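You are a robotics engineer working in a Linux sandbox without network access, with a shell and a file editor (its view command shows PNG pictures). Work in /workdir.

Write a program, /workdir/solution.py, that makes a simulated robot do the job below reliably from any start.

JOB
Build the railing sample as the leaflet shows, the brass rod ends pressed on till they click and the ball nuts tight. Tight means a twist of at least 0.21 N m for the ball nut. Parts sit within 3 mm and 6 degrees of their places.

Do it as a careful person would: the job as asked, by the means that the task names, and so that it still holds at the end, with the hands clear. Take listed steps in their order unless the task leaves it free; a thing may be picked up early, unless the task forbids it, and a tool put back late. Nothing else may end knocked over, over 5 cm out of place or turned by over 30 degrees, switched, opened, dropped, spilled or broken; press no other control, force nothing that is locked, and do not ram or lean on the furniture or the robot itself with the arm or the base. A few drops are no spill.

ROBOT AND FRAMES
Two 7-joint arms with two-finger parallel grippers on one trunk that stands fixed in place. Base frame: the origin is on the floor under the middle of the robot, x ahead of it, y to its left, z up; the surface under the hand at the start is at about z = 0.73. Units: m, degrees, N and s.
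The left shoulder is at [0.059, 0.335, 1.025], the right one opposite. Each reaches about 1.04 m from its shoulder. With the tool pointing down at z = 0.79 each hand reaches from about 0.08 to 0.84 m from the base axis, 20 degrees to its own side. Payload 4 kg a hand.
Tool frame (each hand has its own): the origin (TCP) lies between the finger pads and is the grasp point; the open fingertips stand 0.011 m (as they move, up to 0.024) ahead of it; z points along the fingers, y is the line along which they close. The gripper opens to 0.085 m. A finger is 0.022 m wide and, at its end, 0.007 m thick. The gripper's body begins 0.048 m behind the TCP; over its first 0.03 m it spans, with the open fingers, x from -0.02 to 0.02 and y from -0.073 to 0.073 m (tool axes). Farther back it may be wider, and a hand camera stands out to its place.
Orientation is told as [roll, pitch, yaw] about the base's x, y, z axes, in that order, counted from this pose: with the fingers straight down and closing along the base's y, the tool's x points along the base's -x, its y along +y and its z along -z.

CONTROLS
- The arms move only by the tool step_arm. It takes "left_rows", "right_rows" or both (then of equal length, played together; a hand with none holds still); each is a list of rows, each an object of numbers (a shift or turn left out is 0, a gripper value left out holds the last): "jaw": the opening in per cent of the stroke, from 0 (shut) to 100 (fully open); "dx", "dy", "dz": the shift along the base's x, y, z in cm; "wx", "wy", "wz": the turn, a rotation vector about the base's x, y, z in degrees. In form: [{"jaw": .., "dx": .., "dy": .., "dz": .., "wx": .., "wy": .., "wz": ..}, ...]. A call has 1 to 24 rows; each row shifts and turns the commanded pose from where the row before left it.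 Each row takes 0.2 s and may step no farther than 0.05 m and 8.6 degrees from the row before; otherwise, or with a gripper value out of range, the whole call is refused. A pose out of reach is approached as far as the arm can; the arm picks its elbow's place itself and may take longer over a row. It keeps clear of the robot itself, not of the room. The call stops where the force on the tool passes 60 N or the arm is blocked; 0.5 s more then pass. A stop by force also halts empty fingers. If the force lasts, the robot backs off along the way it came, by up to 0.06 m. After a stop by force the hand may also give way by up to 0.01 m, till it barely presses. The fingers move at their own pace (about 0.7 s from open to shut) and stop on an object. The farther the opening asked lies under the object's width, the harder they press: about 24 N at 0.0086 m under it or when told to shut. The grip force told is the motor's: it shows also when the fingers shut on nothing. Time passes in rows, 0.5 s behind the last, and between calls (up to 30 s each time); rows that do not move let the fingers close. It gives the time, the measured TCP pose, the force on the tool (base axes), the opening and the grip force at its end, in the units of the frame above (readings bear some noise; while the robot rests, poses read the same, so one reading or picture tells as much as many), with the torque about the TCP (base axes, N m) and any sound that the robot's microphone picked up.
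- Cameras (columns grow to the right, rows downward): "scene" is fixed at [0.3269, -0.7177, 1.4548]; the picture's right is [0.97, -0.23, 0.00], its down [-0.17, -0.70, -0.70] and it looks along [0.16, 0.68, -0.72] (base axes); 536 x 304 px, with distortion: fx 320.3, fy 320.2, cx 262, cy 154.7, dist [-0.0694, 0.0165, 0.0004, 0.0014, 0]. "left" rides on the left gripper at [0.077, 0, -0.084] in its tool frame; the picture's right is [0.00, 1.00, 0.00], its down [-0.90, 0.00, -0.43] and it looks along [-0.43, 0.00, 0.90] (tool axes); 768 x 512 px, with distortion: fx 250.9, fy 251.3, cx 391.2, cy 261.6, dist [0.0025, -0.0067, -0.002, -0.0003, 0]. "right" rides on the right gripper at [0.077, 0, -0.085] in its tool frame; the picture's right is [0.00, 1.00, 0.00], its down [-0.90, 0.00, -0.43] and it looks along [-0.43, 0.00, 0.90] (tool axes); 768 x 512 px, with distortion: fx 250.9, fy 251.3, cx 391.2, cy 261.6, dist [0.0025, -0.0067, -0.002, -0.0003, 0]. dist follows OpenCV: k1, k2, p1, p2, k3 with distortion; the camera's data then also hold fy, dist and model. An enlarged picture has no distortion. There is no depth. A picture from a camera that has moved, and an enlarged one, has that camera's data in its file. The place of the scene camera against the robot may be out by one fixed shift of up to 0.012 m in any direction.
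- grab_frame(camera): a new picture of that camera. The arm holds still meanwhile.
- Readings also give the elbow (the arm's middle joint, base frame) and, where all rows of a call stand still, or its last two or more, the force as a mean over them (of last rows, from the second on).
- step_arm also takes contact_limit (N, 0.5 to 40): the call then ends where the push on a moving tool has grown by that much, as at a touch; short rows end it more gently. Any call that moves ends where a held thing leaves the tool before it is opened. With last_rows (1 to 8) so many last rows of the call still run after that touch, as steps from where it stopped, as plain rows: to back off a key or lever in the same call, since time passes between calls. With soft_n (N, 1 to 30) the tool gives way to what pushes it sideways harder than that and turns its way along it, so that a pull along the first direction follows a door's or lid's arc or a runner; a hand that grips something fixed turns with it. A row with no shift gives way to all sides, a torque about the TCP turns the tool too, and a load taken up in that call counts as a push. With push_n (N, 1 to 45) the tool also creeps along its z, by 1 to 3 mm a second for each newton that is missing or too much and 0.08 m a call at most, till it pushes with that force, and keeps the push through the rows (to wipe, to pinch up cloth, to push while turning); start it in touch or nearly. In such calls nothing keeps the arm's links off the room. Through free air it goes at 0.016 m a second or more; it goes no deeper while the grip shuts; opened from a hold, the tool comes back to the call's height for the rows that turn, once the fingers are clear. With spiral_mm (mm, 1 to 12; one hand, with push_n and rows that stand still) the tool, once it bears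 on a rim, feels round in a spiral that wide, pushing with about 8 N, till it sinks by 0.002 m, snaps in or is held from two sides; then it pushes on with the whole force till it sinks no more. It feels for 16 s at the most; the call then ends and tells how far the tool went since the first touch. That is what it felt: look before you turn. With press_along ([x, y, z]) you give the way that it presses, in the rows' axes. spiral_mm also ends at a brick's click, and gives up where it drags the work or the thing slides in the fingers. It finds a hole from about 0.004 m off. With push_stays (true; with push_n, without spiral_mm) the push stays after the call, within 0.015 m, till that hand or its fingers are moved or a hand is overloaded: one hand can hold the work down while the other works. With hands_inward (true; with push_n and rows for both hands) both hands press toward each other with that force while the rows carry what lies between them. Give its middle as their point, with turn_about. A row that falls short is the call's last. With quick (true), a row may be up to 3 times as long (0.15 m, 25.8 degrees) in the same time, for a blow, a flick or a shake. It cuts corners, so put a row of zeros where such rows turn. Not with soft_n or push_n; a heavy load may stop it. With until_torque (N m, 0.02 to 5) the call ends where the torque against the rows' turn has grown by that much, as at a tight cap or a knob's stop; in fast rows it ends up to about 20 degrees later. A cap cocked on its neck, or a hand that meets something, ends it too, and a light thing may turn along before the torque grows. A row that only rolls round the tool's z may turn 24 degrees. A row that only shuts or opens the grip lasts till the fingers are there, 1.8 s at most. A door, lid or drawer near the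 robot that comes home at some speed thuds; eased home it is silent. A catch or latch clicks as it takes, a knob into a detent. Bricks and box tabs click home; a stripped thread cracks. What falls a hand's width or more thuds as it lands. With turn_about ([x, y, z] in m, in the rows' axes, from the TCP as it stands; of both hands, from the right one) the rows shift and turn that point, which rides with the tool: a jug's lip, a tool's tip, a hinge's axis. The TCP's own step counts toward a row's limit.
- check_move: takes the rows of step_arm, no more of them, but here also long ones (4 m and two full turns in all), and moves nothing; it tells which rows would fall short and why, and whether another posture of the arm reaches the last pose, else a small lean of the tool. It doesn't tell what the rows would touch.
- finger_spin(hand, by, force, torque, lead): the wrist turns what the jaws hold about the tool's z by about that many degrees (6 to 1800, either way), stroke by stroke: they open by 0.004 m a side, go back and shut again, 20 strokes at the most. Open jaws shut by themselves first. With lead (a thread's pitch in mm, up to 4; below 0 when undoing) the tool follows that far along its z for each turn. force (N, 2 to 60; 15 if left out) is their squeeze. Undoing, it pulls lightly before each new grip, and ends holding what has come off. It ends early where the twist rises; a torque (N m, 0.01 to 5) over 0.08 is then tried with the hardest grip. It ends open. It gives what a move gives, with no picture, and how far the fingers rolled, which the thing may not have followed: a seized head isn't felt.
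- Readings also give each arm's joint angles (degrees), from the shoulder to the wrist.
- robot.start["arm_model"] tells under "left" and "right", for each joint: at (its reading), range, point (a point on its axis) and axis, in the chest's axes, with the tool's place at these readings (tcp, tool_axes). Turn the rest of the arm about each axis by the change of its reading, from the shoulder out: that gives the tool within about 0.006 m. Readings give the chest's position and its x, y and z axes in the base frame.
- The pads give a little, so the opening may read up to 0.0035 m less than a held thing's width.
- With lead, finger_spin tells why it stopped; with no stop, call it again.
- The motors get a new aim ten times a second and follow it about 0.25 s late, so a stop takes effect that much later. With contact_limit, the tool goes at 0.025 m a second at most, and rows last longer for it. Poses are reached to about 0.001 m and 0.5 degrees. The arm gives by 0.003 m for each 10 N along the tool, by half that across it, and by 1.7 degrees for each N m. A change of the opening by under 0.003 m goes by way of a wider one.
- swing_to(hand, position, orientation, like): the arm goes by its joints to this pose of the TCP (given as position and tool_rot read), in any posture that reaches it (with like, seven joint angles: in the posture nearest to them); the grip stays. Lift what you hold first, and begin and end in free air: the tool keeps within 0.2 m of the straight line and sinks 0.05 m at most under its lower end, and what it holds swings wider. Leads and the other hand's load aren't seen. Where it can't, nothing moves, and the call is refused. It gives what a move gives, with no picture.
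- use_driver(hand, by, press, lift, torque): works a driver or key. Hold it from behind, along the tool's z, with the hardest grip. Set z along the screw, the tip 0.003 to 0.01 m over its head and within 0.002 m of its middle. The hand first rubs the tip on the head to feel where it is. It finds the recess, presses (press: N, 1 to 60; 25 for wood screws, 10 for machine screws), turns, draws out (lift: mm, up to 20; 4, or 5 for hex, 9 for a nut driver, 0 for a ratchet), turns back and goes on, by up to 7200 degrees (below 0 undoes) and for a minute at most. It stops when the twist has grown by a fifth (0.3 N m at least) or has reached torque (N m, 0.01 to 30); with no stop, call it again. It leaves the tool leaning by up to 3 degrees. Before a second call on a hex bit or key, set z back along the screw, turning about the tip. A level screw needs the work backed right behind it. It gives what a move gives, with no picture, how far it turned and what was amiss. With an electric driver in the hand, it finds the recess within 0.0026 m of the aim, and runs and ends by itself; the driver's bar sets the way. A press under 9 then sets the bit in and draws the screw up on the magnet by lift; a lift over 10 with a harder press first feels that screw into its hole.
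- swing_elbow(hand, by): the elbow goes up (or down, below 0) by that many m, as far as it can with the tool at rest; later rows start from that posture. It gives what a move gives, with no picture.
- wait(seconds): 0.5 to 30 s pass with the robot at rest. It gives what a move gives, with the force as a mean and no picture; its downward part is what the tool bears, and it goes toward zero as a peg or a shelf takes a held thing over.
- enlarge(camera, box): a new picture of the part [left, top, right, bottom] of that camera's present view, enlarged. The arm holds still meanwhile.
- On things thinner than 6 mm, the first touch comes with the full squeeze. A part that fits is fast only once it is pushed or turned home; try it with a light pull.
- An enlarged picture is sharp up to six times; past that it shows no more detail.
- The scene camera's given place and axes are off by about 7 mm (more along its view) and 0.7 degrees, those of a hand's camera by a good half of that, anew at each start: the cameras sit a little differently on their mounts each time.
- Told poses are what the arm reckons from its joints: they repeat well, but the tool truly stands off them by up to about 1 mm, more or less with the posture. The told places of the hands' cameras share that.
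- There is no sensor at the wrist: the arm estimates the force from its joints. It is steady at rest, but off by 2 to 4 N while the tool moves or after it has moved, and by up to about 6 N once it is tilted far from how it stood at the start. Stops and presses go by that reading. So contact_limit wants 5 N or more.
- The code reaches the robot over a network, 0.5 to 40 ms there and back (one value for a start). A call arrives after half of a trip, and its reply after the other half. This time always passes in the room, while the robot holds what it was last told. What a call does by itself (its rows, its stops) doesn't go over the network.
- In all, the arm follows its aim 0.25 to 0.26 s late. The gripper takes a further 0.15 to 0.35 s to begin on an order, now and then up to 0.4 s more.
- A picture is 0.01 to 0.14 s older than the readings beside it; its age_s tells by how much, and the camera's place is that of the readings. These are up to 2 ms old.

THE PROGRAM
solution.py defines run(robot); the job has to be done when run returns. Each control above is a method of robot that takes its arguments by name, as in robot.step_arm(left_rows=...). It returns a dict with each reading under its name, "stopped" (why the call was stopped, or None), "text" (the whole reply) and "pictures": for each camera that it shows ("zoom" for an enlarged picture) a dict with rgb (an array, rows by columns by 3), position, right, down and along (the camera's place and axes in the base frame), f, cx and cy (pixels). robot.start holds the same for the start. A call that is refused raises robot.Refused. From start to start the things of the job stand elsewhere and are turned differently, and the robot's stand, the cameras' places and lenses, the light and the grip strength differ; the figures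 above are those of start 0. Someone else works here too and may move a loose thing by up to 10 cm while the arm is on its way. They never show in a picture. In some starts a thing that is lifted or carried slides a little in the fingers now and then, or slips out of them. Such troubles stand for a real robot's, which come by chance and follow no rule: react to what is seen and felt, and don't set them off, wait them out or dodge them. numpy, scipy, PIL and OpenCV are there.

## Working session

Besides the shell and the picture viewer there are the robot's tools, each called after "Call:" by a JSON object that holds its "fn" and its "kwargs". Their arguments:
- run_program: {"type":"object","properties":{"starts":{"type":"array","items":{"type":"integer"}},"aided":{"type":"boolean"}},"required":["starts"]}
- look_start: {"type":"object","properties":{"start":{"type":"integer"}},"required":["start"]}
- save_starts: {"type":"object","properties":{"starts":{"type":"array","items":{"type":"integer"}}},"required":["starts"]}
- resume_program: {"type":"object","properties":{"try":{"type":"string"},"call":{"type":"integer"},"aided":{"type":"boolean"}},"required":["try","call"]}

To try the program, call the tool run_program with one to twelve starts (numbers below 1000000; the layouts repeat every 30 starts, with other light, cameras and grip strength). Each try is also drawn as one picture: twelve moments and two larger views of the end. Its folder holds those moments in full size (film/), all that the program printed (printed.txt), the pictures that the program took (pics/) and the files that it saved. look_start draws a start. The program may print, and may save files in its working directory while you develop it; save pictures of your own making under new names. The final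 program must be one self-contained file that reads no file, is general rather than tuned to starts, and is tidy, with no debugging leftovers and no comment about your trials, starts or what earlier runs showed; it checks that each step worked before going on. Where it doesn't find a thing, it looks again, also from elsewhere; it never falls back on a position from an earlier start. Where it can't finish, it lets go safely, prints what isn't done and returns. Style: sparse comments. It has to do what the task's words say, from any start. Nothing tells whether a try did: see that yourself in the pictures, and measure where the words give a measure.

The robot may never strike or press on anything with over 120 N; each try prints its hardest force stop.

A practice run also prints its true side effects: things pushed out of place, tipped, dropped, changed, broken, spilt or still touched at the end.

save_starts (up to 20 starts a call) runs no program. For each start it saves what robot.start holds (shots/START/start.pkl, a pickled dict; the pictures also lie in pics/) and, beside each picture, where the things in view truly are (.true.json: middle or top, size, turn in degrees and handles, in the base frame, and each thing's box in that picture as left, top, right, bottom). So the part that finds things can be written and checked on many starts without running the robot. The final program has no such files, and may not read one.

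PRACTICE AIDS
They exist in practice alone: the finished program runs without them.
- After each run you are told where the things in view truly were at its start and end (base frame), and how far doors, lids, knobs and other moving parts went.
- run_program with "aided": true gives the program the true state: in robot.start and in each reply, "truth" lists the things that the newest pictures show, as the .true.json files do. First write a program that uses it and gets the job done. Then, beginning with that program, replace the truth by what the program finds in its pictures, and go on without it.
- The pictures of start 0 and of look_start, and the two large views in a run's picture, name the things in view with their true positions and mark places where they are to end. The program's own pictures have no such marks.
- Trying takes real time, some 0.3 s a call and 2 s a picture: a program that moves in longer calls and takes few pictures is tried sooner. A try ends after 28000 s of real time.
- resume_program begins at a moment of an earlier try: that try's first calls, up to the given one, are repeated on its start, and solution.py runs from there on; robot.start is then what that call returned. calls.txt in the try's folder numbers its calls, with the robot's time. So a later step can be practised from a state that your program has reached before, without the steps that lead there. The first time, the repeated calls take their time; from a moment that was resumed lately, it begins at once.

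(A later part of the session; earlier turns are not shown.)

```bash
cd /workdir && sed -n 1,330p dev/k_job.py
```

```text
# Grips in the part's frame: the tool's lean, and where the fingertips lie (mm). The spare ones only serve to set a part down anew.
GRIPS = {'post': [(0, 0, 134), (45, 0, 95), (65, 5, 105)], 'cover': [(40, 2.4, 7.9)], 'rod': [(110, 4.5, 16.8), (110, 2.5, 16)],
         'end': [(30, 5.5, 6.5), (45, 2, 8.5)], 'neck': [(0, 0, 1), (15, 2.6, 3.8), (30, 5.5, 6.5), (45, 4, 8.5)],
         'rail': [(0, 0, 2), (20, 0, 6)], 'washer': [(0, 0, 0.2), (20, 7, 3.8)], 'nut': [(0, 0, 14)]}
SPARE_GRIPS = {'post': [(30, 5, 125), (-62, -5, 105), (62, 5, 70)], 'end': [(0, 0, 2)], 'nut': [(25, 4.5, 15.5), (45, 6.5, 18.6)],
               'cover': [(0, 0, 1), (20, 0, 5), (-90, -8, 6), (90, 8, 6), (-140, -2.4, 6.1), (135, 2.4, 5.7)],
               'washer': [(35, 7, 6.5), (-90, -7, 3), (90, 7, 3), (-140, -7, 1.5), (135, 7.5, 0.6)]}
# Tilts at which a part may be set down, the best first; a flat one falls on its foot from a slant.
TILTS = {kind: [tilt for tilt, _ in RESTS[kind]] for kind in PARTS} | dict.fromkeys(('cover', 'washer', 'rail'), [0, 30, 55, 72, 90])
PERIODS = {'post': 180, 'cover': 90, 'rail': 180}
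ENTRIES = {'post': 0.038, 'cover': POST_TOP, 'rod': ROD_LENGTH, 'end': 0.009}
PUSH = pose([-0.0146, 0, -0.0237], aim(0, 110))
ROD_STOP = 0.028
NUT_TURN, NUT_TRAVEL, TIGHT = 2190, 0.0076, 0.21
# How far short of its place a part that is let go on its way may come to rest.
HALTS = {'rod': np.linspace(0, 0.18, 13), 'end': (0, 0.003, 0.006), 'nut': (0, NUT_TRAVEL / 2, NUT_TRAVEL)}
Grip = namedtuple('Grip', 'cost T width gap lift proper')
Plan = namedtuple('Plan', 'cost arm thing grip options')


def grips(kind, spare=False):
    """The grips that are made for a kind, each with a wide and a narrow gap beside the part."""
    for rank, (lean, x, z) in enumerate(SPARE_GRIPS.get(kind, []) * spare + GRIPS[kind]):
        T = pose([x * MM, 0, z * MM], aim(0, lean)) @ pose(-fingertip(WIDTHS[kind]) * Z)
        for yaw, (cost, gap) in product({'post': (0, 90), 'rail': (90,)}.get(kind, (0,)), ((0, 0.016), (5, 0.009))):
            cost += rank * (1 if kind == 'post' else 3)
            yield Grip(cost, pose(R=turn(Z, yaw)) @ T, WIDTHS[kind], gap, (6 if spare else 2) * MM, True)


def makeshifts(thing):
    """Grips from above on a part however it lies: square to a long one, across any side of a small one."""
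    heading = np.degrees(np.arctan2(*np.linalg.svd(thing.cloud[:, :2] - thing.middle[:2], full_matrices=False)[2][0, ::-1]))
    yaws = heading + np.arange(0, 360, 180 if thing.shape.radius > 0.05 else 15)
    for yaw, lean, share, depth in product(yaws, (0, 20, -20), (0.5, 0.35, 0.65, 0.2, 0.8), (0.9, 0.75, 0.58)):
        cloud = thing.cloud @ aim(yaw)
        x = cloud[:, 0].min() + share * np.ptp(cloud[:, 0])
        band = cloud[np.abs(cloud[:, 0] - x) < 0.011]
        low, (_, width, height) = band.min(axis=0), np.ptp(band, axis=0)
        if width < 0.066:
            tips = pose(aim(yaw) @ [x, low[1] + width / 2, low[2] + min(depth * height, 0.028)], aim(yaw, lean))
            cost = width / MM / 2 + abs(lean) / 4 + 30 * abs(share - 0.5) + 15 * (1 - depth)
            yield Grip(cost, inv(thing.T) @ tips @ pose(-fingertip(width) * Z), width, 0.012, MM, False)


def alike(kind, T):
    """The poses in which a part lies just the same."""
    if kind not in PERIODS:
        T = T @ pose(R=turn(Z, np.degrees(np.arctan2(-T[2, 1], -T[2, 0]))))
    faces = [T, T @ about(SHAPES[kind].middle, turn(Y, 180))] if kind in ('neck', 'rail') else [T]
    return [face @ pose(R=turn(Z, angle)) for face in faces for angle in range(0, 360, PERIODS.get(kind, 30 if abs(T[2, 2]) > 0.7 else 15))]


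def nearest(kind, T, reference):
    """The like pose that is turned least from the reference."""
    T = max(alike(kind, T), key=lambda U: np.trace(U[:3, :3].T @ reference[:3, :3]))
    if kind in PERIODS:
        return T
    R = T[:3, :3].T @ reference[:3, :3]
    return T @ pose(R=turn(Z, np.degrees(np.arctan2(R[1, 0] - R[0, 1], R[0, 0] + R[1, 1]))))


def strain(arm, poses):
    """How awkward it is for the arm to work through these poses; infinite if it can't."""
    T = poses[0]
    ease = arm.ease(poses[[0, -1]]).min() if T[2, 2] < -0.35 and abs(T[2, 1]) < 0.72 else 0
    return max(15 - ease, 0) + 25 * abs(T[2, 1]) if ease > 3 else np.inf


def easiest(options):
    """The least strain among (strain, option) pairs, and the options that come near it."""
    least = min((cost for cost, _ in options), default=np.inf)
    return least, [option for cost, option in options if cost < least + 4]


def regrip(view, tool, thing):
    """The pose of a held part in the tool's frame, as a picture shows it; it can only sink and swivel between the pads."""
    shape, T, pads, hinge = thing.shape, tool @ thing.grip, tool @ pose(0.012 * Z), tool[:3, 1]
    steady = fit([view], shape, T, pads, (0.5, 0.3, 0.5, 0.1, 0.4, 0.1), (1.6, 1.2, 0.9, 0.6))
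    angles = [0] if thing.kind == 'end' else np.arange(-9, 9.1, 0.3 if shape.radius > 0.05 else 1)
    aside = unit(np.cross(hinge, Z))
    shifts = (grid((5, 0.4), (1.3, 0.4)) + [3.5, 0]) @ [np.cross(hinge, aside), aside] * MM
    slid = seek([view], shape, [about(pads[:3, 3], turn(hinge, angle)) @ T for angle in angles], shifts, 0.4 * MM)
    slid = fit([view], shape, slid, pads, (0.5, 0.3, 0.5, 0.1, 1, 0.1), (1.2, 0.9, 0.6))
    return inv(tool) @ (slid if support([view], shape, slid) > support([view], shape, steady) + 0.1 else steady)


class Job(Bench):
    def __init__(self, robot):
        super().__init__(robot)
        self.slack = set()

    def picks(self, arm, thing, grip):
        """Clear ways to take this grip, each as the hover, the tool's pose below it and the part's pose."""
        racks = [other for other in self.fixtures if other.kind == 'rack' and thing.kind == 'rod']
        obstacles, top, options = self.cloud(*racks, *[thing] * grip.proper), thing.cloud[:, 2].max(), []
        hand, shut = hand_shape(round((grip.width + grip.gap) / MM)), hand_shape(round(grip.width / MM))
        local = np.vstack([hand.cloud, hand.vertices, shut.vertices])
        for T in alike(thing.kind, thing.T) if grip.proper else [thing.T]:
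            points = apply(T @ grip.T, local)
            rise = max((self.ground.height(points) + np.where(local[:, 2] > -0.015, 0.3 * MM, 6 * MM) - points[:, 2]).max(), 0)
            height = max(top - points[:, 2].min() + 0.025, 0.05)
            poses = np.array([shifted(T @ grip.T, (rise + z) * Z) for z in np.linspace(height, 0, 5)])
            cost = strain(arm, poses) if rise <= grip.lift else np.inf
            if cost < np.inf and (room := hand.clearance(poses, obstacles, 0.008)) > (2.5 if grip.proper else 1) * MM:
                options.append((cost + (rise + 0.008 - room) / MM, (poses[0], poses[-1], T)))
        return easiest(options)

    def placings(self, arm, thing, grip, targets, way, entry):
        """Clear ways to bring the part to one of the targets in this grip, each as the hover and the tool's last pose."""
        hand, obstacles, options = hand_shape(round(grip.width / MM) + 16), self.cloud(thing), []
        short = ROD_STOP if thing.kind == 'rod' and entry else 0.0
        sinking, gap = (0, 2.5 * MM) if grip.proper else (0.012, MM)
        for D in [T @ grip.T for target in targets for T in alike(thing.kind, target)]:
            if D[2, 2] < 0:
                poses = np.array([shifted(D, -way * d) for d in np.linspace(entry + 0.025, short + 0.007, 6)])
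                sunk = max(MAT - 2 * MM - apply(D, hand.vertices)[:, 2].min(), 0)
                cost = strain(arm, poses) + 3 * sunk / MM if sunk <= sinking else np.inf
                if cost < np.inf and hand.clearance(poses, obstacles, 0.004) > gap:
                    options.append((cost, (poses[0], shifted(D, -way * short))))
        return easiest(options)

    def ways_to_place(self, arm, course):
        """The like for the part in the hand, as it sits there."""
        return self.placings(arm, arm.held, Grip(0, inv(arm.held.grip), arm.held.width, 0, 0, False), *course)[1]

    def approach(self, kind, index):
        """A part's place, the way along which it goes there, and how far before it the part is still free."""
        target = self.place(kind, index)
        free = ENTRIES[kind] if kind in ('post', 'rod', 'end') else STUD_TOP - STACK[kind]
        return [target], target[:3, 2] * (1 if kind == 'rod' else -1), free

    def aside(self, thing, arms, tilt):
        """The like for setting a part down where these arms can reach it; one that must lie is turned to suit the last of them."""
        kind, spins = thing.kind, (0, 90) if thing.kind == 'post' and tilt else (0,)
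        yaws = np.arange(0, 360 if tilt else PERIODS.get(kind, 1), 45) + np.random.uniform(0, 45)
        poses = [T for yaw in yaws for T in self.free_spots(arms, thing, turn(Z, yaw) @ turn(Y, tilt))]
        if tilt > 75:
            poses = [T for T in poses if any(self.picks(arms[-1], Thing(kind, T), grip)[1] for grip in grips(kind, True))] or poses
        return [T @ pose(R=turn(Z, spin)) for T in poses for spin in spins], -Z, 0.0

    def plan(self, arm, thing, course, choices):
        """The least awkward of these grips in which the arm can both pick the part up and take it on its course."""
        best = Plan(np.inf, arm, thing, None, None)
        for grip in sorted(choices, key=lambda grip: grip.cost):
            if best.cost > grip.cost + 2:
                cost, options = self.picks(arm, thing, grip)
                cost += grip.cost
                if cost < best.cost:
                    cost += self.placings(arm, thing, grip, *course)[0]
                    best = min(best, Plan(cost, arm, thing, grip, options), key=lambda plan: plan.cost)
        return best if best.options else None

    def pick(self, plan, views):
        _, arm, thing, grip, options = plan
        kind = thing.kind
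        arm.open(grip.width + grip.gap)
        hover, G, T = options[arm.travel([option[:2] for option in options], self.obstacles(arm))]
        view = arm.photo(thing.box(0.015)).among(self.others(thing))
        views, thing.failures = views[-3:] + [view], thing.failures + 1
        seen = weigh(views, kind, T, 0 if thing.plain else 2, close=True)
        actual = nearest(kind, seen.T, T)
        astray = np.linalg.norm(seen.middle - thing.middle) > 0.004
        if astray or np.trace(actual[:3, :3].T @ T[:3, :3]) < 2.97:
            actual = T
        there = view.agreement(thing.shape, actual, grid((1.5, 0.5), (1.5, 0.5), None) * MM)[0].max() > DOUBTFUL + 0.05
        doubt = not there or astray and seen.score > thing.score
        if doubt and thing.failures % 3 or kind == 'post' and drilled(views, actual) is not actual:
            thing.plain = False
            raise Setback(f'the {kind} does not lie as it seemed to')
        G, thing.T = actual @ inv(T) @ G, actual
        arm.settle(shifted(G, min(hover[2, 3] - G[2, 3] - 0.02, 0.05) * Z), 0.6 * MM)
        if not self.advance(arm, G, -Z, 1.5 * MM, 0.0):
            self.unseen = np.vstack([self.unseen, apply(arm.T, [[0, y * (arm.read('opening') / 2 + 0.004), 0.022] for y in (1, -1)])])
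            thing.plain = False
            raise Setback(f'the fingers met something beside the {kind}')
        arm.open(0)
        for _ in range(3):
            # Fingers that have caught a rod's head move on to its shaft.
            if kind == 'rod' and grip.proper and 0.0155 < arm.read('opening') < 0.02:
                arm.open(grip.width + grip.gap)
                arm.shift(3 * MM * thing.T[:3, 2], rest=1)
                thing.T = thing.T @ pose(3 * MM * Z)
                arm.open(0)
        thing.width = grip.width if grip.proper else float(arm.read('opening'))
        if not arm.holds(thing.width):
            thing.plain = False
            raise Setback(f'the fingers missed the {kind}')
        off = inv(thing.T @ grip.T) @ arm.T
        thing.grip = inv(grip.T @ pose(off[:3, 3] * [1, 0, 1], turn(Y, np.degrees(rotvec(off[:3, :3])[1]))))
        if kind == 'washer' and abs(thing.T[2, 3] - RAISED) < 2 * MM:
            self.fixtures.append(Thing('block', shifted(thing.T, -0.012 * Z)))
        self.loose.remove(thing)
        arm.held, thing.failures, way_out, thing.way_out = thing, 0, thing.way_out, LIFT
        arm.shift(way_out, step=0.01)

    def advance(self, arm, T, way, within, beyond=2 * MM, limit=8):
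        """Feels along a way till the tool is at this pose; tells whether it got there."""
        gap = (T[:3, 3] - arm.T[:3, 3]) @ way
        for _ in range(4):
            arm.shift(way * (gap + beyond), step=0.004, contact_limit=limit)
            before, gap = gap, (T[:3, 3] - arm.T[:3, 3]) @ way
            if gap < within or before - gap < 1.5 * MM:
                break
        return gap < within

    def carry(self, arm, targets, way, entry):
        """Takes the held part to just before one of the targets; gives the part's pose there."""
        thing, options = arm.held, self.ways_to_place(arm, (targets, way, entry))
        if not options:
            raise Setback(f'the {thing.kind} cannot be placed in this grip')
        hover, _ = options[arm.travel(options, self.obstacles(arm))]
        return shifted(hover @ thing.grip, way * (entry + 0.025))

    def aim_at(self, arm, target, way, distance):
        """Looks how the part sits in the fingers and lines it up this far before the target; gives the tool's last pose."""
        thing = arm.held
        thing.T = arm.T @ thing.grip
        thing.grip = regrip(arm.photo(thing.box(0.012)).among(self.things), arm.T, thing)
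        D = nearest(thing.kind, target, arm.T @ thing.grip) @ inv(thing.grip)
        if arm.miss(shifted(D, -way * (distance + 0.02))) > 0.004:
            arm.line(shifted(D, -way * (distance + 0.02)), step=0.01)
        arm.settle(shifted(D, -way * distance))
        return D

    def release(self, arm):
        thing, arm.held = arm.held, None
        thing.T = arm.T @ thing.grip
        arm.open(thing.width + 0.016)
        return thing

    def withdraw(self, arm):
        arm.shift(-0.03 * arm.T[:3, 2], step=0.015)

    def set_down(self, arm, course):
        D = self.aim_at(arm, self.carry(arm, *course), -Z, 0.012)
        self.advance(arm, D, -Z, 0.5 * MM, 3 * MM, 6)
        thing = self.release(arm)
        thing.T, thing.failures = D @ thing.grip, 1
        thing.plain = abs(thing.T[2, 2] - np.cos(np.radians(TILTS[thing.kind][0]))) < 0.05
        self.loose.append(thing)
        arm.shift(0.04 * Z, step=0.015)

    def restage(self, thing, taker):
        """Stands a part that rests oddly or is hard to get at on a clear spot, or at least lays it there."""
        for source in (lambda: grips(thing.kind, True), lambda: makeshifts(thing)):
            for tilt, arm in product(TILTS[thing.kind], self.nearest_arms(thing.middle)):
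                course = self.aside(thing, (arm, taker), tilt)
                if self.plan(arm, thing, course, source()):
                    views = self.inspect(arm, thing)
                    if plan := self.plan(arm, thing, course, source()):
                        self.pick(plan, views)
                        return self.set_down(arm, course)
        thing.plain, thing.failures = False, thing.failures + 2 * (thing.score < SURE)
        raise Setback(f'there is no way to grip the {thing.kind}')

    def candidates(self, kind):
        """The loose parts of a kind, the surest first; one that has come to lie on the plate goes before all."""
        for thing in [thing for thing in self.loose if thing.failures > 4]:
            self.dismiss(thing)
        if kind in self.missed or not any(thing.kind == kind for thing in self.loose):
            self.hunt(kind)
        parts = sorted((thing for thing in self.loose if thing.kind == kind), key=lambda part: part.failures - part.score - part.plain)
        if not parts:
            raise Setback(f'no {kind} was found')
        return [part for part in parts if inside(self.plate, part.cloud).max() > -3 * MM] or parts

    def fetch(self, kind, index):
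        """Picks up a part of this kind in a grip that suits its place; gives the arm."""
        parts, course = self.candidates(kind), self.approach(kind, index)
        first = parts[0]
        able = {'rod': [self.left], 'end': [self.right]}.get(kind) or self.nearest_arms(first.middle)
        for _ in range(5):
            if not first.plain:
                self.inspect(self.nearest_arms(first.middle)[0], first)
            plans = [plan for part in parts for arm in able if part.plain and (plan := self.plan(arm, part, course, grips(kind)))]
            if not plans:
                self.restage(first, min(able, key=lambda arm: min(self.placings(arm, first, grip, *course)[0] for grip in grips(kind))))
                continue
            _, arm, thing, *_ = min(plans, key=lambda plan: plan.cost + 2 * (plan.arm is not self.gauged) - 5 * plan.thing.score)
            if self.gauged is not arm:
                self.gauge(arm)
            views, course = self.inspect(arm, thing), self.approach(kind, index)
            if thing.plain and (plan := self.plan(arm, thing, course, grips(kind))):
                self.pick(plan, views)
                return arm
        raise Setback(f'the {kind} cannot be gripped as it lies')

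    def enter(self, arm, D, way):
        """Feels on to this pose and tells whether the part went in; a nut must also sink with its first turn."""
        kind = arm.held.kind
        if not self.advance(arm, D, way, 6 * MM if kind == 'rod' else 2 * MM):
            return False
        if kind == 'nut':
            angle = arm.span(1)
            arm.roll(angle, NUT_TRAVEL * angle / NUT_TURN)
            if arm.T[2, 3] - D[2, 3] + NUT_TRAVEL * angle / NUT_TURN > 1.6 * MM:
                arm.roll(-angle, -NUT_TRAVEL * angle / NUT_TURN)
                return False
        return True

    def seat(self, arm, kind, index):
        """Slides the held part onto its spigot, post or stud, or into its holes."""
        targets, way, free = self.approach(kind, index)
        target = self.carry(arm, targets, way, free)
        if kind == 'nut':
            arm.wind_back()
        short = {'rod': ROD_STOP, 'nut': NUT_TRAVEL}.get(kind, 0.0)
        for offset in (0, np.cross(way, np.random.normal(0, MM, 3))):
            D = shifted(self.aim_at(arm, shifted(target, offset), way, free + 0.004), -way * short)
            if kind == 'cover':
                self.advance(arm, shifted(D, -way * (POST_TOP + 0.004)), way, MM, 0.0)
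            if self.enter(arm, D, way):
                return
            if kind != 'rod':
                arm.play([REST] * 2, push_n=8, spiral_mm=3, press_along=way.tolist())
                if self.enter(arm, D, way):
                    return
            arm.shift(way * ((D[:3, 3] - arm.T[:3, 3]) @ way + short - free - 0.024), step=0.01)
        raise Setback(f'the {kind} would not go home')

    def push_rod(self, index, out=0.0):
        """Brings the shut left fingers against the head of a rod that stands out so far; gives how far it then does."""
        arm, rod = self.left, self.place('rod', index)
        D, way = rod @ PUSH, rod[:3, 2]
        start = shifted(D, -way * (out + 0.013))
        self.parked.discard(arm)
        arm.open(0)
        arm.travel([[start, D]], self.obstacles(arm))
```

```bash
cd /workdir && sed -n 331,620p dev/k_job.py
```

```text
        arm.settle(start, 0.6 * MM)
        arm.shift(way * (out + 0.016), step=0.003, contact_limit=7)
        return (D - arm.T)[:3, 3] @ way

    def thread(self, index):
        """Grips a rod between the posts and lifts its drooping tip into the far hole."""
        arm, rod, options = self.left, self.place('rod', index), []
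        way, obstacles = rod[:3, 2], self.cloud(self.built['rod', index])
        arm.open(0.026)
        for roll, lean, along in product(range(-40, 41, 10), (80, 95, 110), (0.115, 0.1)):
            G = shifted(rod, -2 * MM * Z) @ pose(along * Z, turn(Z, roll)) @ pose(6 * MM * X, aim(0, lean)) @ pose(-fingertip(0.01) * Z)
            poses = np.array([shifted(G, 0.016 * way)] + [shifted(G, -G[:3, 2] * d) for d in np.linspace(0, 0.08, 5)])[::-1]
            if arm.hand.clearance(poses, obstacles, 0.008) > 5 * MM and strain(arm, poses) < np.inf:
                options.append(poses[[0, -2]])
        if not options:
            raise Setback('the rod cannot be reached between the posts')
        hover, G = options[arm.travel(options, self.obstacles(arm))]
        arm.line(G, step=0.01, contact_limit=8)
        arm.settle(G, 0.6 * MM)
        arm.open(0)
        for lift in (2, 3.5, 0.5, 5) if arm.holds(WIDTHS['rod']) else ():
            arm.settle(shifted(G, (lift * Z - 2 * way) * MM), 0.6 * MM)
            if self.advance(arm, shifted(G, 0.016 * way), way, 3 * MM, 0.0, 6):
                break
        arm.open(0.026)
        arm.line(hover, step=0.02)

    def drive(self, index):
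        """Pushes a rod home that stands out of the near post."""
        rod = self.built['rod', index]
        way = rod.T[:3, 2]
        self.use(self.left)
        for _ in range(4):
            out = self.push_rod(index, (self.place('rod', index) - rod.T)[:3, 3] @ way)
            rod.T = self.short_of('rod', index, out)
            self.left.shift(-0.04 * way)
            if out < 2 * MM:
                return
            self.follow_plate(rod)
            if 0.02 < (self.place('rod', index) - rod.T)[:3, 3] @ way < 0.046:
                self.thread(index)
                self.follow_plate(rod)
        raise Setback('the rod would not go home')

    def follow_plate(self, rod):
        """Measures the plate anew, which a stuck rod may have pushed along."""
        T = rod.T
        self.gauge(self.left)
        rod.T = shifted(rod.T, T[:3, 2] * ((T - rod.T)[:3, 3] @ T[:3, 2]))

    def squeeze(self, way, distance):
        step = dict(zip(('dx', 'dy', 'dz'), (100 * distance * way).tolist()))
        self.link.call('step_arm', right_rows=[step, REST, REST], left_rows=[{key: -value for key, value in step.items()}, REST, REST])

    def click(self, index):
        """Presses the held end onto its pin while the left hand backs the rod."""
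        left, right = self.arms
        targets, way, free = self.approach('end', index)
        target = self.carry(right, targets, way, free)
        for _ in range(2):
            if self.push_rod(index, 0.01) > 3 * MM:
                raise Setback('the rod is not home')
            backed, D = left.T[:3, 3], self.aim_at(right, target, way, free + 0.004)

            def gap():
                return (D[:3, 3] - right.T[:3, 3] + left.T[:3, 3] - backed) @ way

            right.shift(way * (free + 0.004), step=0.002, contact_limit=7)
            if gap() > 0.005:
                right.play([REST] * 2, push_n=6, spiral_mm=3, press_along=way.tolist())
            steps = 1
            while 'snap' not in self.link.heard and steps < 8 and gap() < 0.005:
                self.squeeze(way, MM)
                steps += 1
            self.squeeze(way, MM)
            self.squeeze(way, -steps * MM)
            if 'snap' in self.link.heard:
                self.built['end', index] = self.release(right)
                self.withdraw(right)
                left.shift(0.04 * way)
                return
            right.shift(-way * 0.028, step=0.01)
        raise Setback('the end would not click')

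    def twist(self, arm):
        """The mean torque against short turns of the tool."""
        torques = []
        for _ in range(11):
            arm.play([{'wz': -5.0}] + [REST] * 3)
            torques.append(arm.read('wrist_torque')[2])
        return np.mean(torques[1:])

    def regrasp(self, arm):
        arm.open(0.05)
        arm.wind_back()
        arm.open(0)
        if not arm.holds(WIDTHS['nut']):
            raise Setback('the nut came off its stud')

    def tighten(self, index):
        """Runs a nut down and turns on till the fingers slip on it."""
        nut, grip = self.built['nut', index], next(grips('nut'))
        self.slack.add(index)
        for arm in sorted(self.arms, key=lambda arm: arm is not self.active):
            if options := self.placings(arm, nut, grip, [nut.T], -Z, 0.006)[1]:
                break
        else:
            raise Setback('the nut cannot be reached')
        self.use(arm)
        arm.open(0.05)
        hover, G = options[arm.travel(options, self.obstacles(arm))]
        arm.settle(hover, 0.6 * MM)
        if not self.advance(arm, G, -Z, 1.5 * MM, 0.0):
            raise Setback('the fingers met something beside the nut')
        turned, travel = 0, max(nut.T[2, 3] - self.place('nut', index)[2, 3], 0)
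        for extra in (50, 400, 1100, 2200):
            while turned < NUT_TURN + extra:
                self.regrasp(arm)
                angle = max(min(arm.span(1), NUT_TURN + extra - turned), 20)
                sink = min(NUT_TRAVEL * angle / NUT_TURN, travel)
                arm.roll(angle, sink)
                turned, travel = turned + angle, travel - sink
            if arm.span(1) < 70:
                self.regrasp(arm)
                arm.roll(60)
            gripped = self.twist(arm)
            arm.open(0.05)
            arm.roll(-73)
            arm.roll(18)
            if gripped - self.twist(arm) >= TIGHT:
                self.slack.discard(index)
                break
        self.withdraw(arm)

    def mount(self, kind, index):
        """Fetches a part and lets it go in its place; a rod or a nut is then only started."""
        self.link.heard = ''
        arm = self.fetch(kind, index)
        if kind == 'end':
            return self.click(index)
        self.seat(arm, kind, index)
        thing = self.built[kind, index] = self.release(arm)
        thing.T = self.short_of(kind, index, (self.place(kind, index) - thing.T)[:3, 3] @ self.approach(kind, index)[1])
        if kind == 'rod':
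            arm.shift(-0.04 * thing.T[:3, 2])
        else:
            self.withdraw(arm)

    def short_of(self, kind, index, distance):
        return shifted(self.place(kind, index), -distance * self.approach(kind, index)[1])

    def halts(self, kind, index):
        """The part in each pose in which it may rest on its way in; a rod droops to one side or the other."""
        target = self.place(kind, index)
        droops = [about(apply(target, 0.015 * Z), turn(target[:3, 1], angle)) for angle in ((-1.6, 0, 1.6) if kind == 'rod' else (0,))]
        return [Thing(kind, droop @ self.short_of(kind, index, distance)) for distance in HALTS.get(kind, (0,)) for droop in droops]

    def trace(self, kind, index):
        """A part that was lost close to its place may be in it, or have come to rest on the way there."""
        cloud, unseen = np.vstack([guess.cloud for guess in self.halts(kind, index)]), self.unseen
        if kind not in self.missed or np.linalg.norm((cloud - self.missed[kind])[:, :2], axis=1).min() > 0.05:
            return
        try:
            self.unseen = np.vstack([unseen, cloud])
            views = list(self.sides(kind))
        finally:
            self.unseen = unseen
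        guesses = self.halts(kind, index)
        scores = np.max([self.shown(view, guesses) for view in views] + [np.zeros(len(guesses))], axis=0)
        thing = guesses[scores.argmax()]
        if scores.max() > DOUBTFUL + 0.05 and (kind != 'end' or 'snap' in self.link.heard):
            thing.T = self.short_of(kind, index, 0.18) if kind == 'rod' else thing.T
            self.built[kind, index] = thing
        elif scores.max() > DOUBTFUL + 0.05:
            thing.way_out = 0.06 * thing.T[:3, 2]
            self.loose.append(thing)
        elif thing := self.perched(kind, index, views):
            self.loose.append(thing)
        else:
            return
        del self.missed[kind]

    def perched(self, kind, index, views):
        """A part that has come to hang askew on its post, if there is one."""
        if kind not in ('cover', 'neck', 'washer', 'nut') or self.phantoms:
            return None
        guess = Thing(kind, self.short_of(kind, index, POST_TOP if kind == 'cover' else 0.005))
        thing = askew([self.unexplained(view) for view in views], guess)
        thing.way_out, thing.failures = 0.065 * Z, 1
        return thing if thing.score > DOUBTFUL + 0.05 else None

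    def let_go(self, arm):
        """Sets the held part down on a clear spot, or failing that wherever it first bears."""
        self.use(arm)
        for tilt in TILTS[arm.held.kind]:
            course = self.aside(arm.held, [arm], tilt)
            if self.ways_to_place(arm, course):
                with suppress(Setback):
                    return self.set_down(arm, course)
                break
        if arm.held and arm.holds(arm.held.width):
            with suppress(Setback):
                arm.shift([0, 0, TABLE - arm.T[2, 3]], step=0.004, contact_limit=6)
        if arm.held:
            self.lose(self.release(arm))
            arm.shift(0.04 * Z, step=0.015)

    def recover(self):
        """Empties the hands and takes them clear."""
        self.link.call('wait', seconds=1)
        self.gauged = None
        for arm in sorted(set(self.arms) - self.parked, key=lambda arm: bool(arm.held)):
            if arm.held and not arm.holds(arm.held.width):
                self.lose(arm.held)
                arm.held = None
            if arm.held:
                self.let_go(arm)
            else:
                arm.open(min(arm.read('opening') + 0.016, 0.085))
                if arm.clearance(arm.T[None], self.cloud()) < 0.015:
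                    self.withdraw(arm)

    def install(self, kind, index):
        key, self.phantoms = (kind, index), []
        for attempt in range(12):
            try:
                if attempt:
                    self.recover()
                    self.trace(kind, index)
                if kind == 'end' and attempt == 3:
                    self.install('rod', index)
                if key not in self.built:
                    self.mount(kind, index)
                if kind == 'rod':
                    self.drive(index)
                if kind == 'nut':
                    self.tighten(index)
                if any(self.shown(view, [self.built[key]])[0] > DOUBTFUL for view in self.sides(kind)):
                    return
                raise Setback('it does not show in its place')
            except Setback as setback:
                print(f'{kind} {index + 1}: {setback}')
                if key in self.built:
                    self.lose(self.built.pop(key))
        raise Setback(f'{kind} {index + 1} could not be fitted')

    def build(self):
        self.explore()
        for _ in range(3):
            for post in [thing for thing in self.loose if thing.kind == 'post' and thing.score < SURE]:
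                with suppress(Setback):
                    self.inspect(self.nearest_arms(post.middle)[0], post)
            if 'post' not in self.lacking():
                break
            self.hunt('post')
        self.unseen = np.empty((0, 3))
        for kind, count in PARTS.items():
            for index in range(count):
                self.install(kind, index)


def run(robot):
    job = Job(robot)
    try:
        job.build()
    except Setback as setback:
        print(setback)
        with suppress(Setback):
            job.recover()
    for arm in job.arms:
        with suppress(Setback):
            job.park(arm)
    undone = [f'{kind} {index + 1}' for kind, count in PARTS.items() for index in range(count) if (kind, index) not in job.built]
    undone += [f'nut {index + 1} tight' for index in job.slack if ('nut', index) in job.built]
    print('not done: ' + ', '.join(undone) if undone else 'the sample is built')
```

```bash
cd /workdir && cat dev/k_arm.py
```

```text
def fingertip(width):
    """How far the fingertips stand ahead of the TCP at this opening."""
    return np.sqrt(0.057 ** 2 - (width / 2 - 0.0063) ** 2) - 0.033


@lru_cache(maxsize=None)
def hand_shape(opening):
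    w, tip = opening / 2, fingertip(opening * MM) / MM

    def finger(half, *profile):
        return [np.array([[x, s * y, z] for x in (half, -half) for y, z in profile]) for s in (1, -1)]

    def box(x0, x1, hy, z0, z1):
        return np.vstack([rect((x1 - x0) / 2, hy, z, (x0 + x1) / 2) for z in (z0, z1)])

    return Shape(bodies=finger(11, (w, tip), (w + 7, tip), (w + 13.5, tip - 6), (w + 13.5, tip - 38), (w, tip - 38)) +
                 finger(18, (w + 2, tip - 38), (w + 14, tip - 30), (w + 30, tip - 46), (62 + w / 4, -65), (45, -100), (13, -100), (13, -55)) +
                 [box(-20, 20, 38, -48, -100), box(-52, -28, 15, -83, -120), box(64, 98, 13, -84, -117), box(30, 80, 45, -117, -170),
                  np.vstack([ring(r, z, 12) for r, z in ((33, -80), (39, -100), (48, -150), (48, -355))])])


def coordinates(T):
    """Position, tilt vector and yaw of a tool pose."""
    tilt = unit(np.cross(-Z, T[:3, 2])) * np.arccos(np.clip(-T[2, 2], -1, 1))
    flat = Rotation.from_rotvec(-tilt).as_matrix() @ T[:3, :3] @ DOWN
    return np.r_[T[:3, 3], tilt[:2], np.arctan2(flat[1, 0], flat[0, 0])]


def polyline(corners):
    """Tool poses one row apart through these coordinates."""
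    c = [corners[0][None]]
    for a, b in zip(corners, corners[1:]):
        steps = max(np.linalg.norm(b[:3] - a[:3]) / 0.04, np.linalg.norm(b[3:] - a[3:]) / np.radians(7.1))
        if steps > 1e-4:
            c.append(np.linspace(a, b, int(np.ceil(steps)) + 1)[1:])
    c = np.vstack(c)
    T = np.tile(np.eye(4), (len(c), 1, 1))
    T[:, :3, 3] = c[:, :3]
    T[:, :3, :3] = (Rotation.from_rotvec(c[:, 3:] * [1, 1, 0]) * Rotation.from_rotvec(c[:, 3:] * [0, 0, 1])).as_matrix() @ DOWN
    return T


def row(A, B, share=1.0):
    step = np.r_[100 * (B[:3, 3] - A[:3, 3]), np.degrees(rotvec(B[:3, :3] @ A[:3, :3].T))] * share
    return dict(zip(('dx', 'dy', 'dz', 'wx', 'wy', 'wz'), step.round(5).tolist()))


REST = {'dx': 0.0}
SWIVELS = np.radians([25, 10, 40, 55, 70])
SIGHT = turn(Y, -13) @ Z


class Setback(Exception):
    pass


class Link:
    """The robot's controls and its newest readings."""

    def __init__(self, robot):
        self.robot, self.reading, self.heard = robot, robot.start, ''

    def call(self, control, **arguments):
        try:
            reply = getattr(self.robot, control)(**arguments)
        except self.robot.Refused as refusal:
            raise Setback(f'{control} was refused: {refusal}')
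        if 'left_position' in reply:
            self.reading = reply
        self.heard += ''.join(line for line in reply['text'].splitlines() if line.startswith('heard'))
        return reply


class Arm:
    def __init__(self, link, side):
        self.link, self.side = link, side
        self.chain = Chain(link.robot.start, side)
        self.first = View(link.robot.start['pictures'][side])
        self.camera = inv(self.T) @ self.first.told
        self.mount = np.eye(4)
        self.held = None

    def read(self, name):
        return np.array(self.link.reading[f'{self.side}_{name}'])

    @property
    def T(self):
        return pose(self.read('position'), Rotation.from_euler('xyz', self.read('tool_rot'), degrees=True).as_matrix() @ DOWN)

    @property
    def opening(self):
        return round(float(self.read('opening')) / MM)

    @property
    def hand(self):
        return hand_shape(self.opening)

    def play(self, rows, **guards):
        for first in range(0, len(rows), 24):
            before = self.T
            reply = self.link.call('step_arm', **{f'{self.side}_rows': rows[first:first + 24]}, **guards)
            if self.held and not self.holds(self.held.width):
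                back = (before - self.T)[:3, 3]
                self.held.T = shifted(self.T @ self.held.grip, back * 0.05 / max(np.linalg.norm(back), 0.05))
                raise Setback(f'the {self.held.kind} slipped out')
            if reply['stopped']:
                break
        return reply

    def holds(self, width):
        return max(width - 5 * MM, 2 * MM) < self.read('opening') < width + 5 * MM

    def line(self, T, step=0.04, rest=0, **guards):
        """Goes straight to a pose."""
        here = self.T
        count = max(np.linalg.norm(T[:3, 3] - here[:3, 3]) / step, np.linalg.norm(rotvec(T[:3, :3] @ here[:3, :3].T)) / np.radians(8))
        count = int(count) + 1
        return self.play([row(here, T, 1 / count)] * count + [REST] * rest, **guards)

    def shift(self, d, **options):
        return self.line(shifted(self.T, d), **options)

    def miss(self, T):
        here = self.T
        return max(np.linalg.norm(T[:3, 3] - here[:3, 3]), 0.1 * np.linalg.norm(rotvec(T[:3, :3] @ here[:3, :3].T)))

    def settle(self, T, within=0.3 * MM):
        for _ in range(3):
            if self.miss(T) < within:
                return
            if self.line(T, rest=1)['stopped']:
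                break
        if self.miss(T) > within + 2 * MM:
            raise Setback('the hand did not reach its place')

    def open(self, width):
        self.play([{'jaw': float(np.clip(width / 0.085 * 100, 0, 100))}, REST])

    def span(self, sense):
        """How many degrees the tool can still roll about its axis in this sense."""
        path = np.array([self.T @ pose(R=turn(Z, sense * angle)) for angle in range(5, 400, 5)])
        room = self.chain.room(self.chain.follow(np.radians(self.read('joint angles'))[None], path[None]))[0]
        return 5 * int(np.argmax(np.r_[room, -90] < min(room[0] - 1, 8)))

    def roll(self, degrees, sink=0.0):
        count = int(abs(degrees) / 23) + 1
        return self.play([{'wz': -degrees / count, 'dz': -100 * sink / count}] * count)

    def wind_back(self):
        """Rolls the tool back as far as it goes, and raises the elbow if that leaves only a short stroke."""
        for _ in range(4):
            self.roll(-self.span(-1))
            if self.span(1) > 240:
                return
            self.link.call('swing_elbow', hand=self.side, by=0.03)

    def ease(self, poses):
        """The joints' room at each pose, for the best elbow swivel."""
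        return self.chain.room(self.chain.inverse(np.asarray(poses), SWIVELS, np.ones(len(SWIVELS)))).max(axis=1)

    def clearance(self, poses, points):
        """How near the hand and its load come to the points or to the mat."""
        bodies = [(self.hand, poses)] + ([(self.held.shape, poses @ self.held.grip)] if self.held else [])
        return min(min(shape.clearance(Ts, points), (Ts[:, 2, :3] @ shape.vertices.T + Ts[:, 2, 3:]).min(initial=2) - MAT)
                   for shape, Ts in bodies)

    def home(self, yaw=0.0):
        return np.r_[self.chain.shoulder[:2] + [0.33, 0.08 * self.chain.outward], 1.14, 0, 0, yaw]

    def ways(self, start, last):
        """Corners of plain paths between two sets of coordinates; a load may stay low till it is near its goal."""
        span = np.linalg.norm(last[:2] - start[:2])
        lifts = start[2] + np.array([0.012, 0.025, 0.045] if self.held else [0.025])
        for height in np.unique(np.maximum([0, *lifts, 0.86, 0.93, 1.0, 1.07, 1.15], min(start[2], last[2]))):
            a, b = (np.r_[c[:2], max(c[2], height), c[3:]] for c in (start, last))
            upright = (a + b) / 2 * [1, 1, 1, 0, 0, 1]
            for via in ([], [upright], [np.r_[self.home()[:2], upright[2:]]]):
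                yield [start, a, *via, b, last]
            for short, turned in product((0.08, 0.14, 0.22), (a, b)) if self.held and b[2] > a[2] + 0.025 else ():
                foot = b[:2] + (a - b)[:2] * short / max(span, short)
                yield [start, a, np.r_[foot, a[2], turned[3:]], np.r_[foot, b[2:]], b, last]

    @staticmethod
    def detours(start, last, count):
        """Corners of paths that wander at random."""
        for _ in range(count):
            a, b = (c + np.eye(6)[2] * np.random.choice([0, 0.03, 0.08, 0.2]) for c in (start, last))
            vias = np.linspace(a, b, 4)[1:3] + np.random.normal(0, [0.1, 0.1, 0.07, 0.3, 0.3, 0.7], (2, 6))
            yield [start, a, *vias, b, last]

    def route(self, q, here, goals, points, wander=False):
        """The best clear path that the joints can follow to one of the goals, each a pose and those that follow it."""
        start, options = coordinates(here), []
        for index, (first, *others) in enumerate(goals):
            end = coordinates(first)
            tail = [coordinates(T) for T in others]
            for c in tail:
                c[5] = end[5] + (c[5] - end[5] + np.pi) % (2 * np.pi) - np.pi
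            spin = (end[5] - start[5]) % (2 * np.pi)
            for yaw in (spin, spin - 2 * np.pi):
                last, *rest = [c + np.eye(6)[5] * (start[5] + yaw - end[5]) for c in [end] + tail]
                beyond = polyline([last] + rest)[1:]
                for corners in self.detours(start, last, 250 // len(goals) + 1) if wander else self.ways(start, last):
                    path = polyline(corners)
                    aloft = np.linalg.norm(np.diff(path[:, :2, 3], axis=0), axis=1) @ (path[1:, 2, 3] - min(start[2], last[2]) + 0.03)
                    options.append((index, len(path), len(path) + 400 * aloft * bool(self.held), np.vstack([path, beyond])))
        longest = max(len(path) for *_, path in options)
        padded = np.array([path[np.minimum(np.arange(longest), len(path) - 1)] for *_, path in options])
        room = self.chain.room(self.chain.follow(np.tile(q, (len(options), 1)), padded))
        least = (room - np.minimum(room[:, :1] - 2.5, 0)).min(axis=1)
        costs = np.array([option[2] for option in options]) + np.maximum(20 - room[:, -1], 0) + np.maximum(12 - least, 0)
        for k in np.argsort(costs):
            index, count, _, path = options[k]
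            if least[k] > 1 and self.passes(path[:count], points):
                return index, path[:count]
        return None

    def find_way(self, goals, points):
        q = np.radians(self.read('joint angles'))
        return self.route(q, self.T, goals, points) or self.route(q, self.T, goals, points, True)

    def passes(self, path, points):
        """Whether a path keeps its distance; straight above its ends it may be as close as these are."""
        free = np.ones(len(path), bool)
        for end in path[[0, -1]]:
            above = (np.abs(path - end)[:, :2] < 1e-3).all(axis=(1, 2))
            if self.clearance(path[above], points) < min(self.clearance(end[None], points) - 2 * MM, 0.008):
                return False
            free &= ~above
        return self.clearance(path[free], points) > 0.014

    def follow(self, path):
        """Follows a path, at half speed with a load."""
        parts = 2 if self.held else 1
        return self.play([row(A, B, 1 / parts) for A, B in zip(path, path[1:]) for _ in range(parts)] + [REST] * 2)

    def travel(self, goals, points):
        """Goes to the first pose of one of the goals and tells which."""
        index, path = self.find_way(goals, points) or self.unwind(goals, points)
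        if len(path) > 1:
            if self.follow(path)['stopped'] or self.miss(path[-1]) > 0.015:
                raise Setback(f'the {self.side} arm was held up on its way')
        return index

    def unwind(self, goals, points):
        """Swings high up into a fresh posture from which a goal can be reached."""
        for goal in goals:
            T = polyline([self.home(coordinates(goal[0])[5])])
            for q in self.chain.inverse(T, SWIVELS, np.ones(len(SWIVELS)))[0]:
                if self.chain.room(q) > 5 and self.route(q, T[0], [goal], points):
                    self.rise(points)
                    self.link.call('swing_to', hand=self.side, position=T[0, :3, 3].tolist(), like=np.degrees(q).tolist(),
                                   orientation=Rotation.from_matrix(T[0, :3, :3] @ DOWN).as_euler('xyz', degrees=True).tolist())
                    if found := self.find_way(goals, points):
                        return found
        raise Setback(f'the {self.side} arm finds no way')

    def rise(self, points):
        yaw = coordinates(self.T)[5]
        goals = [polyline([self.home(yaw + change)]) for change in (0, 1, -1)]
        found = self.find_way(goals, points)
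        if found is None:
            self.shift([0, 0, max(1.14 - self.T[2, 3], 0)])
        elif len(found[1]) > 1:
            self.follow(found[1])

    def photo(self, points):
        """An enlarged picture of these points from where the hand is."""
        size = self.first.size
        uv = np.clip(self.first.pixels(apply(inv(self.T @ self.camera), points)), 0, size)
        half = size * np.clip((np.ptp(uv, axis=0) / size).max(), 1 / 6, 1) / 2
        middle = np.clip((uv.min(axis=0) + uv.max(axis=0)) / 2, half, size - half)
        box = np.r_[middle - half, middle + half].round().astype(int).tolist()
        picture = self.link.call('enlarge', camera=self.side, box=box)['pictures']['zoom']
        return View(picture, self.mount, [(hand_shape(self.opening + 2), self.T)])

    def viewpoints(self, point, distance, yaws, lean):
        """Tool poses that show the point clear of the fingers, as upright as the reach allows."""
        inward = unit((self.chain.shoulder - point) * [1, 1, 0])
        for slant in (0, 12, -12, 24, 36):
            turns = [turn(np.cross(Z, inward), slant) @ aim(yaw, lean) for yaw in yaws]
            poses = np.array([pose(point - R @ (distance * SIGHT + self.camera[:3, 3]), R) for R in turns])
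            easy = self.ease(poses) > 12
            if easy.any():
                return poses[easy]
        return []
```

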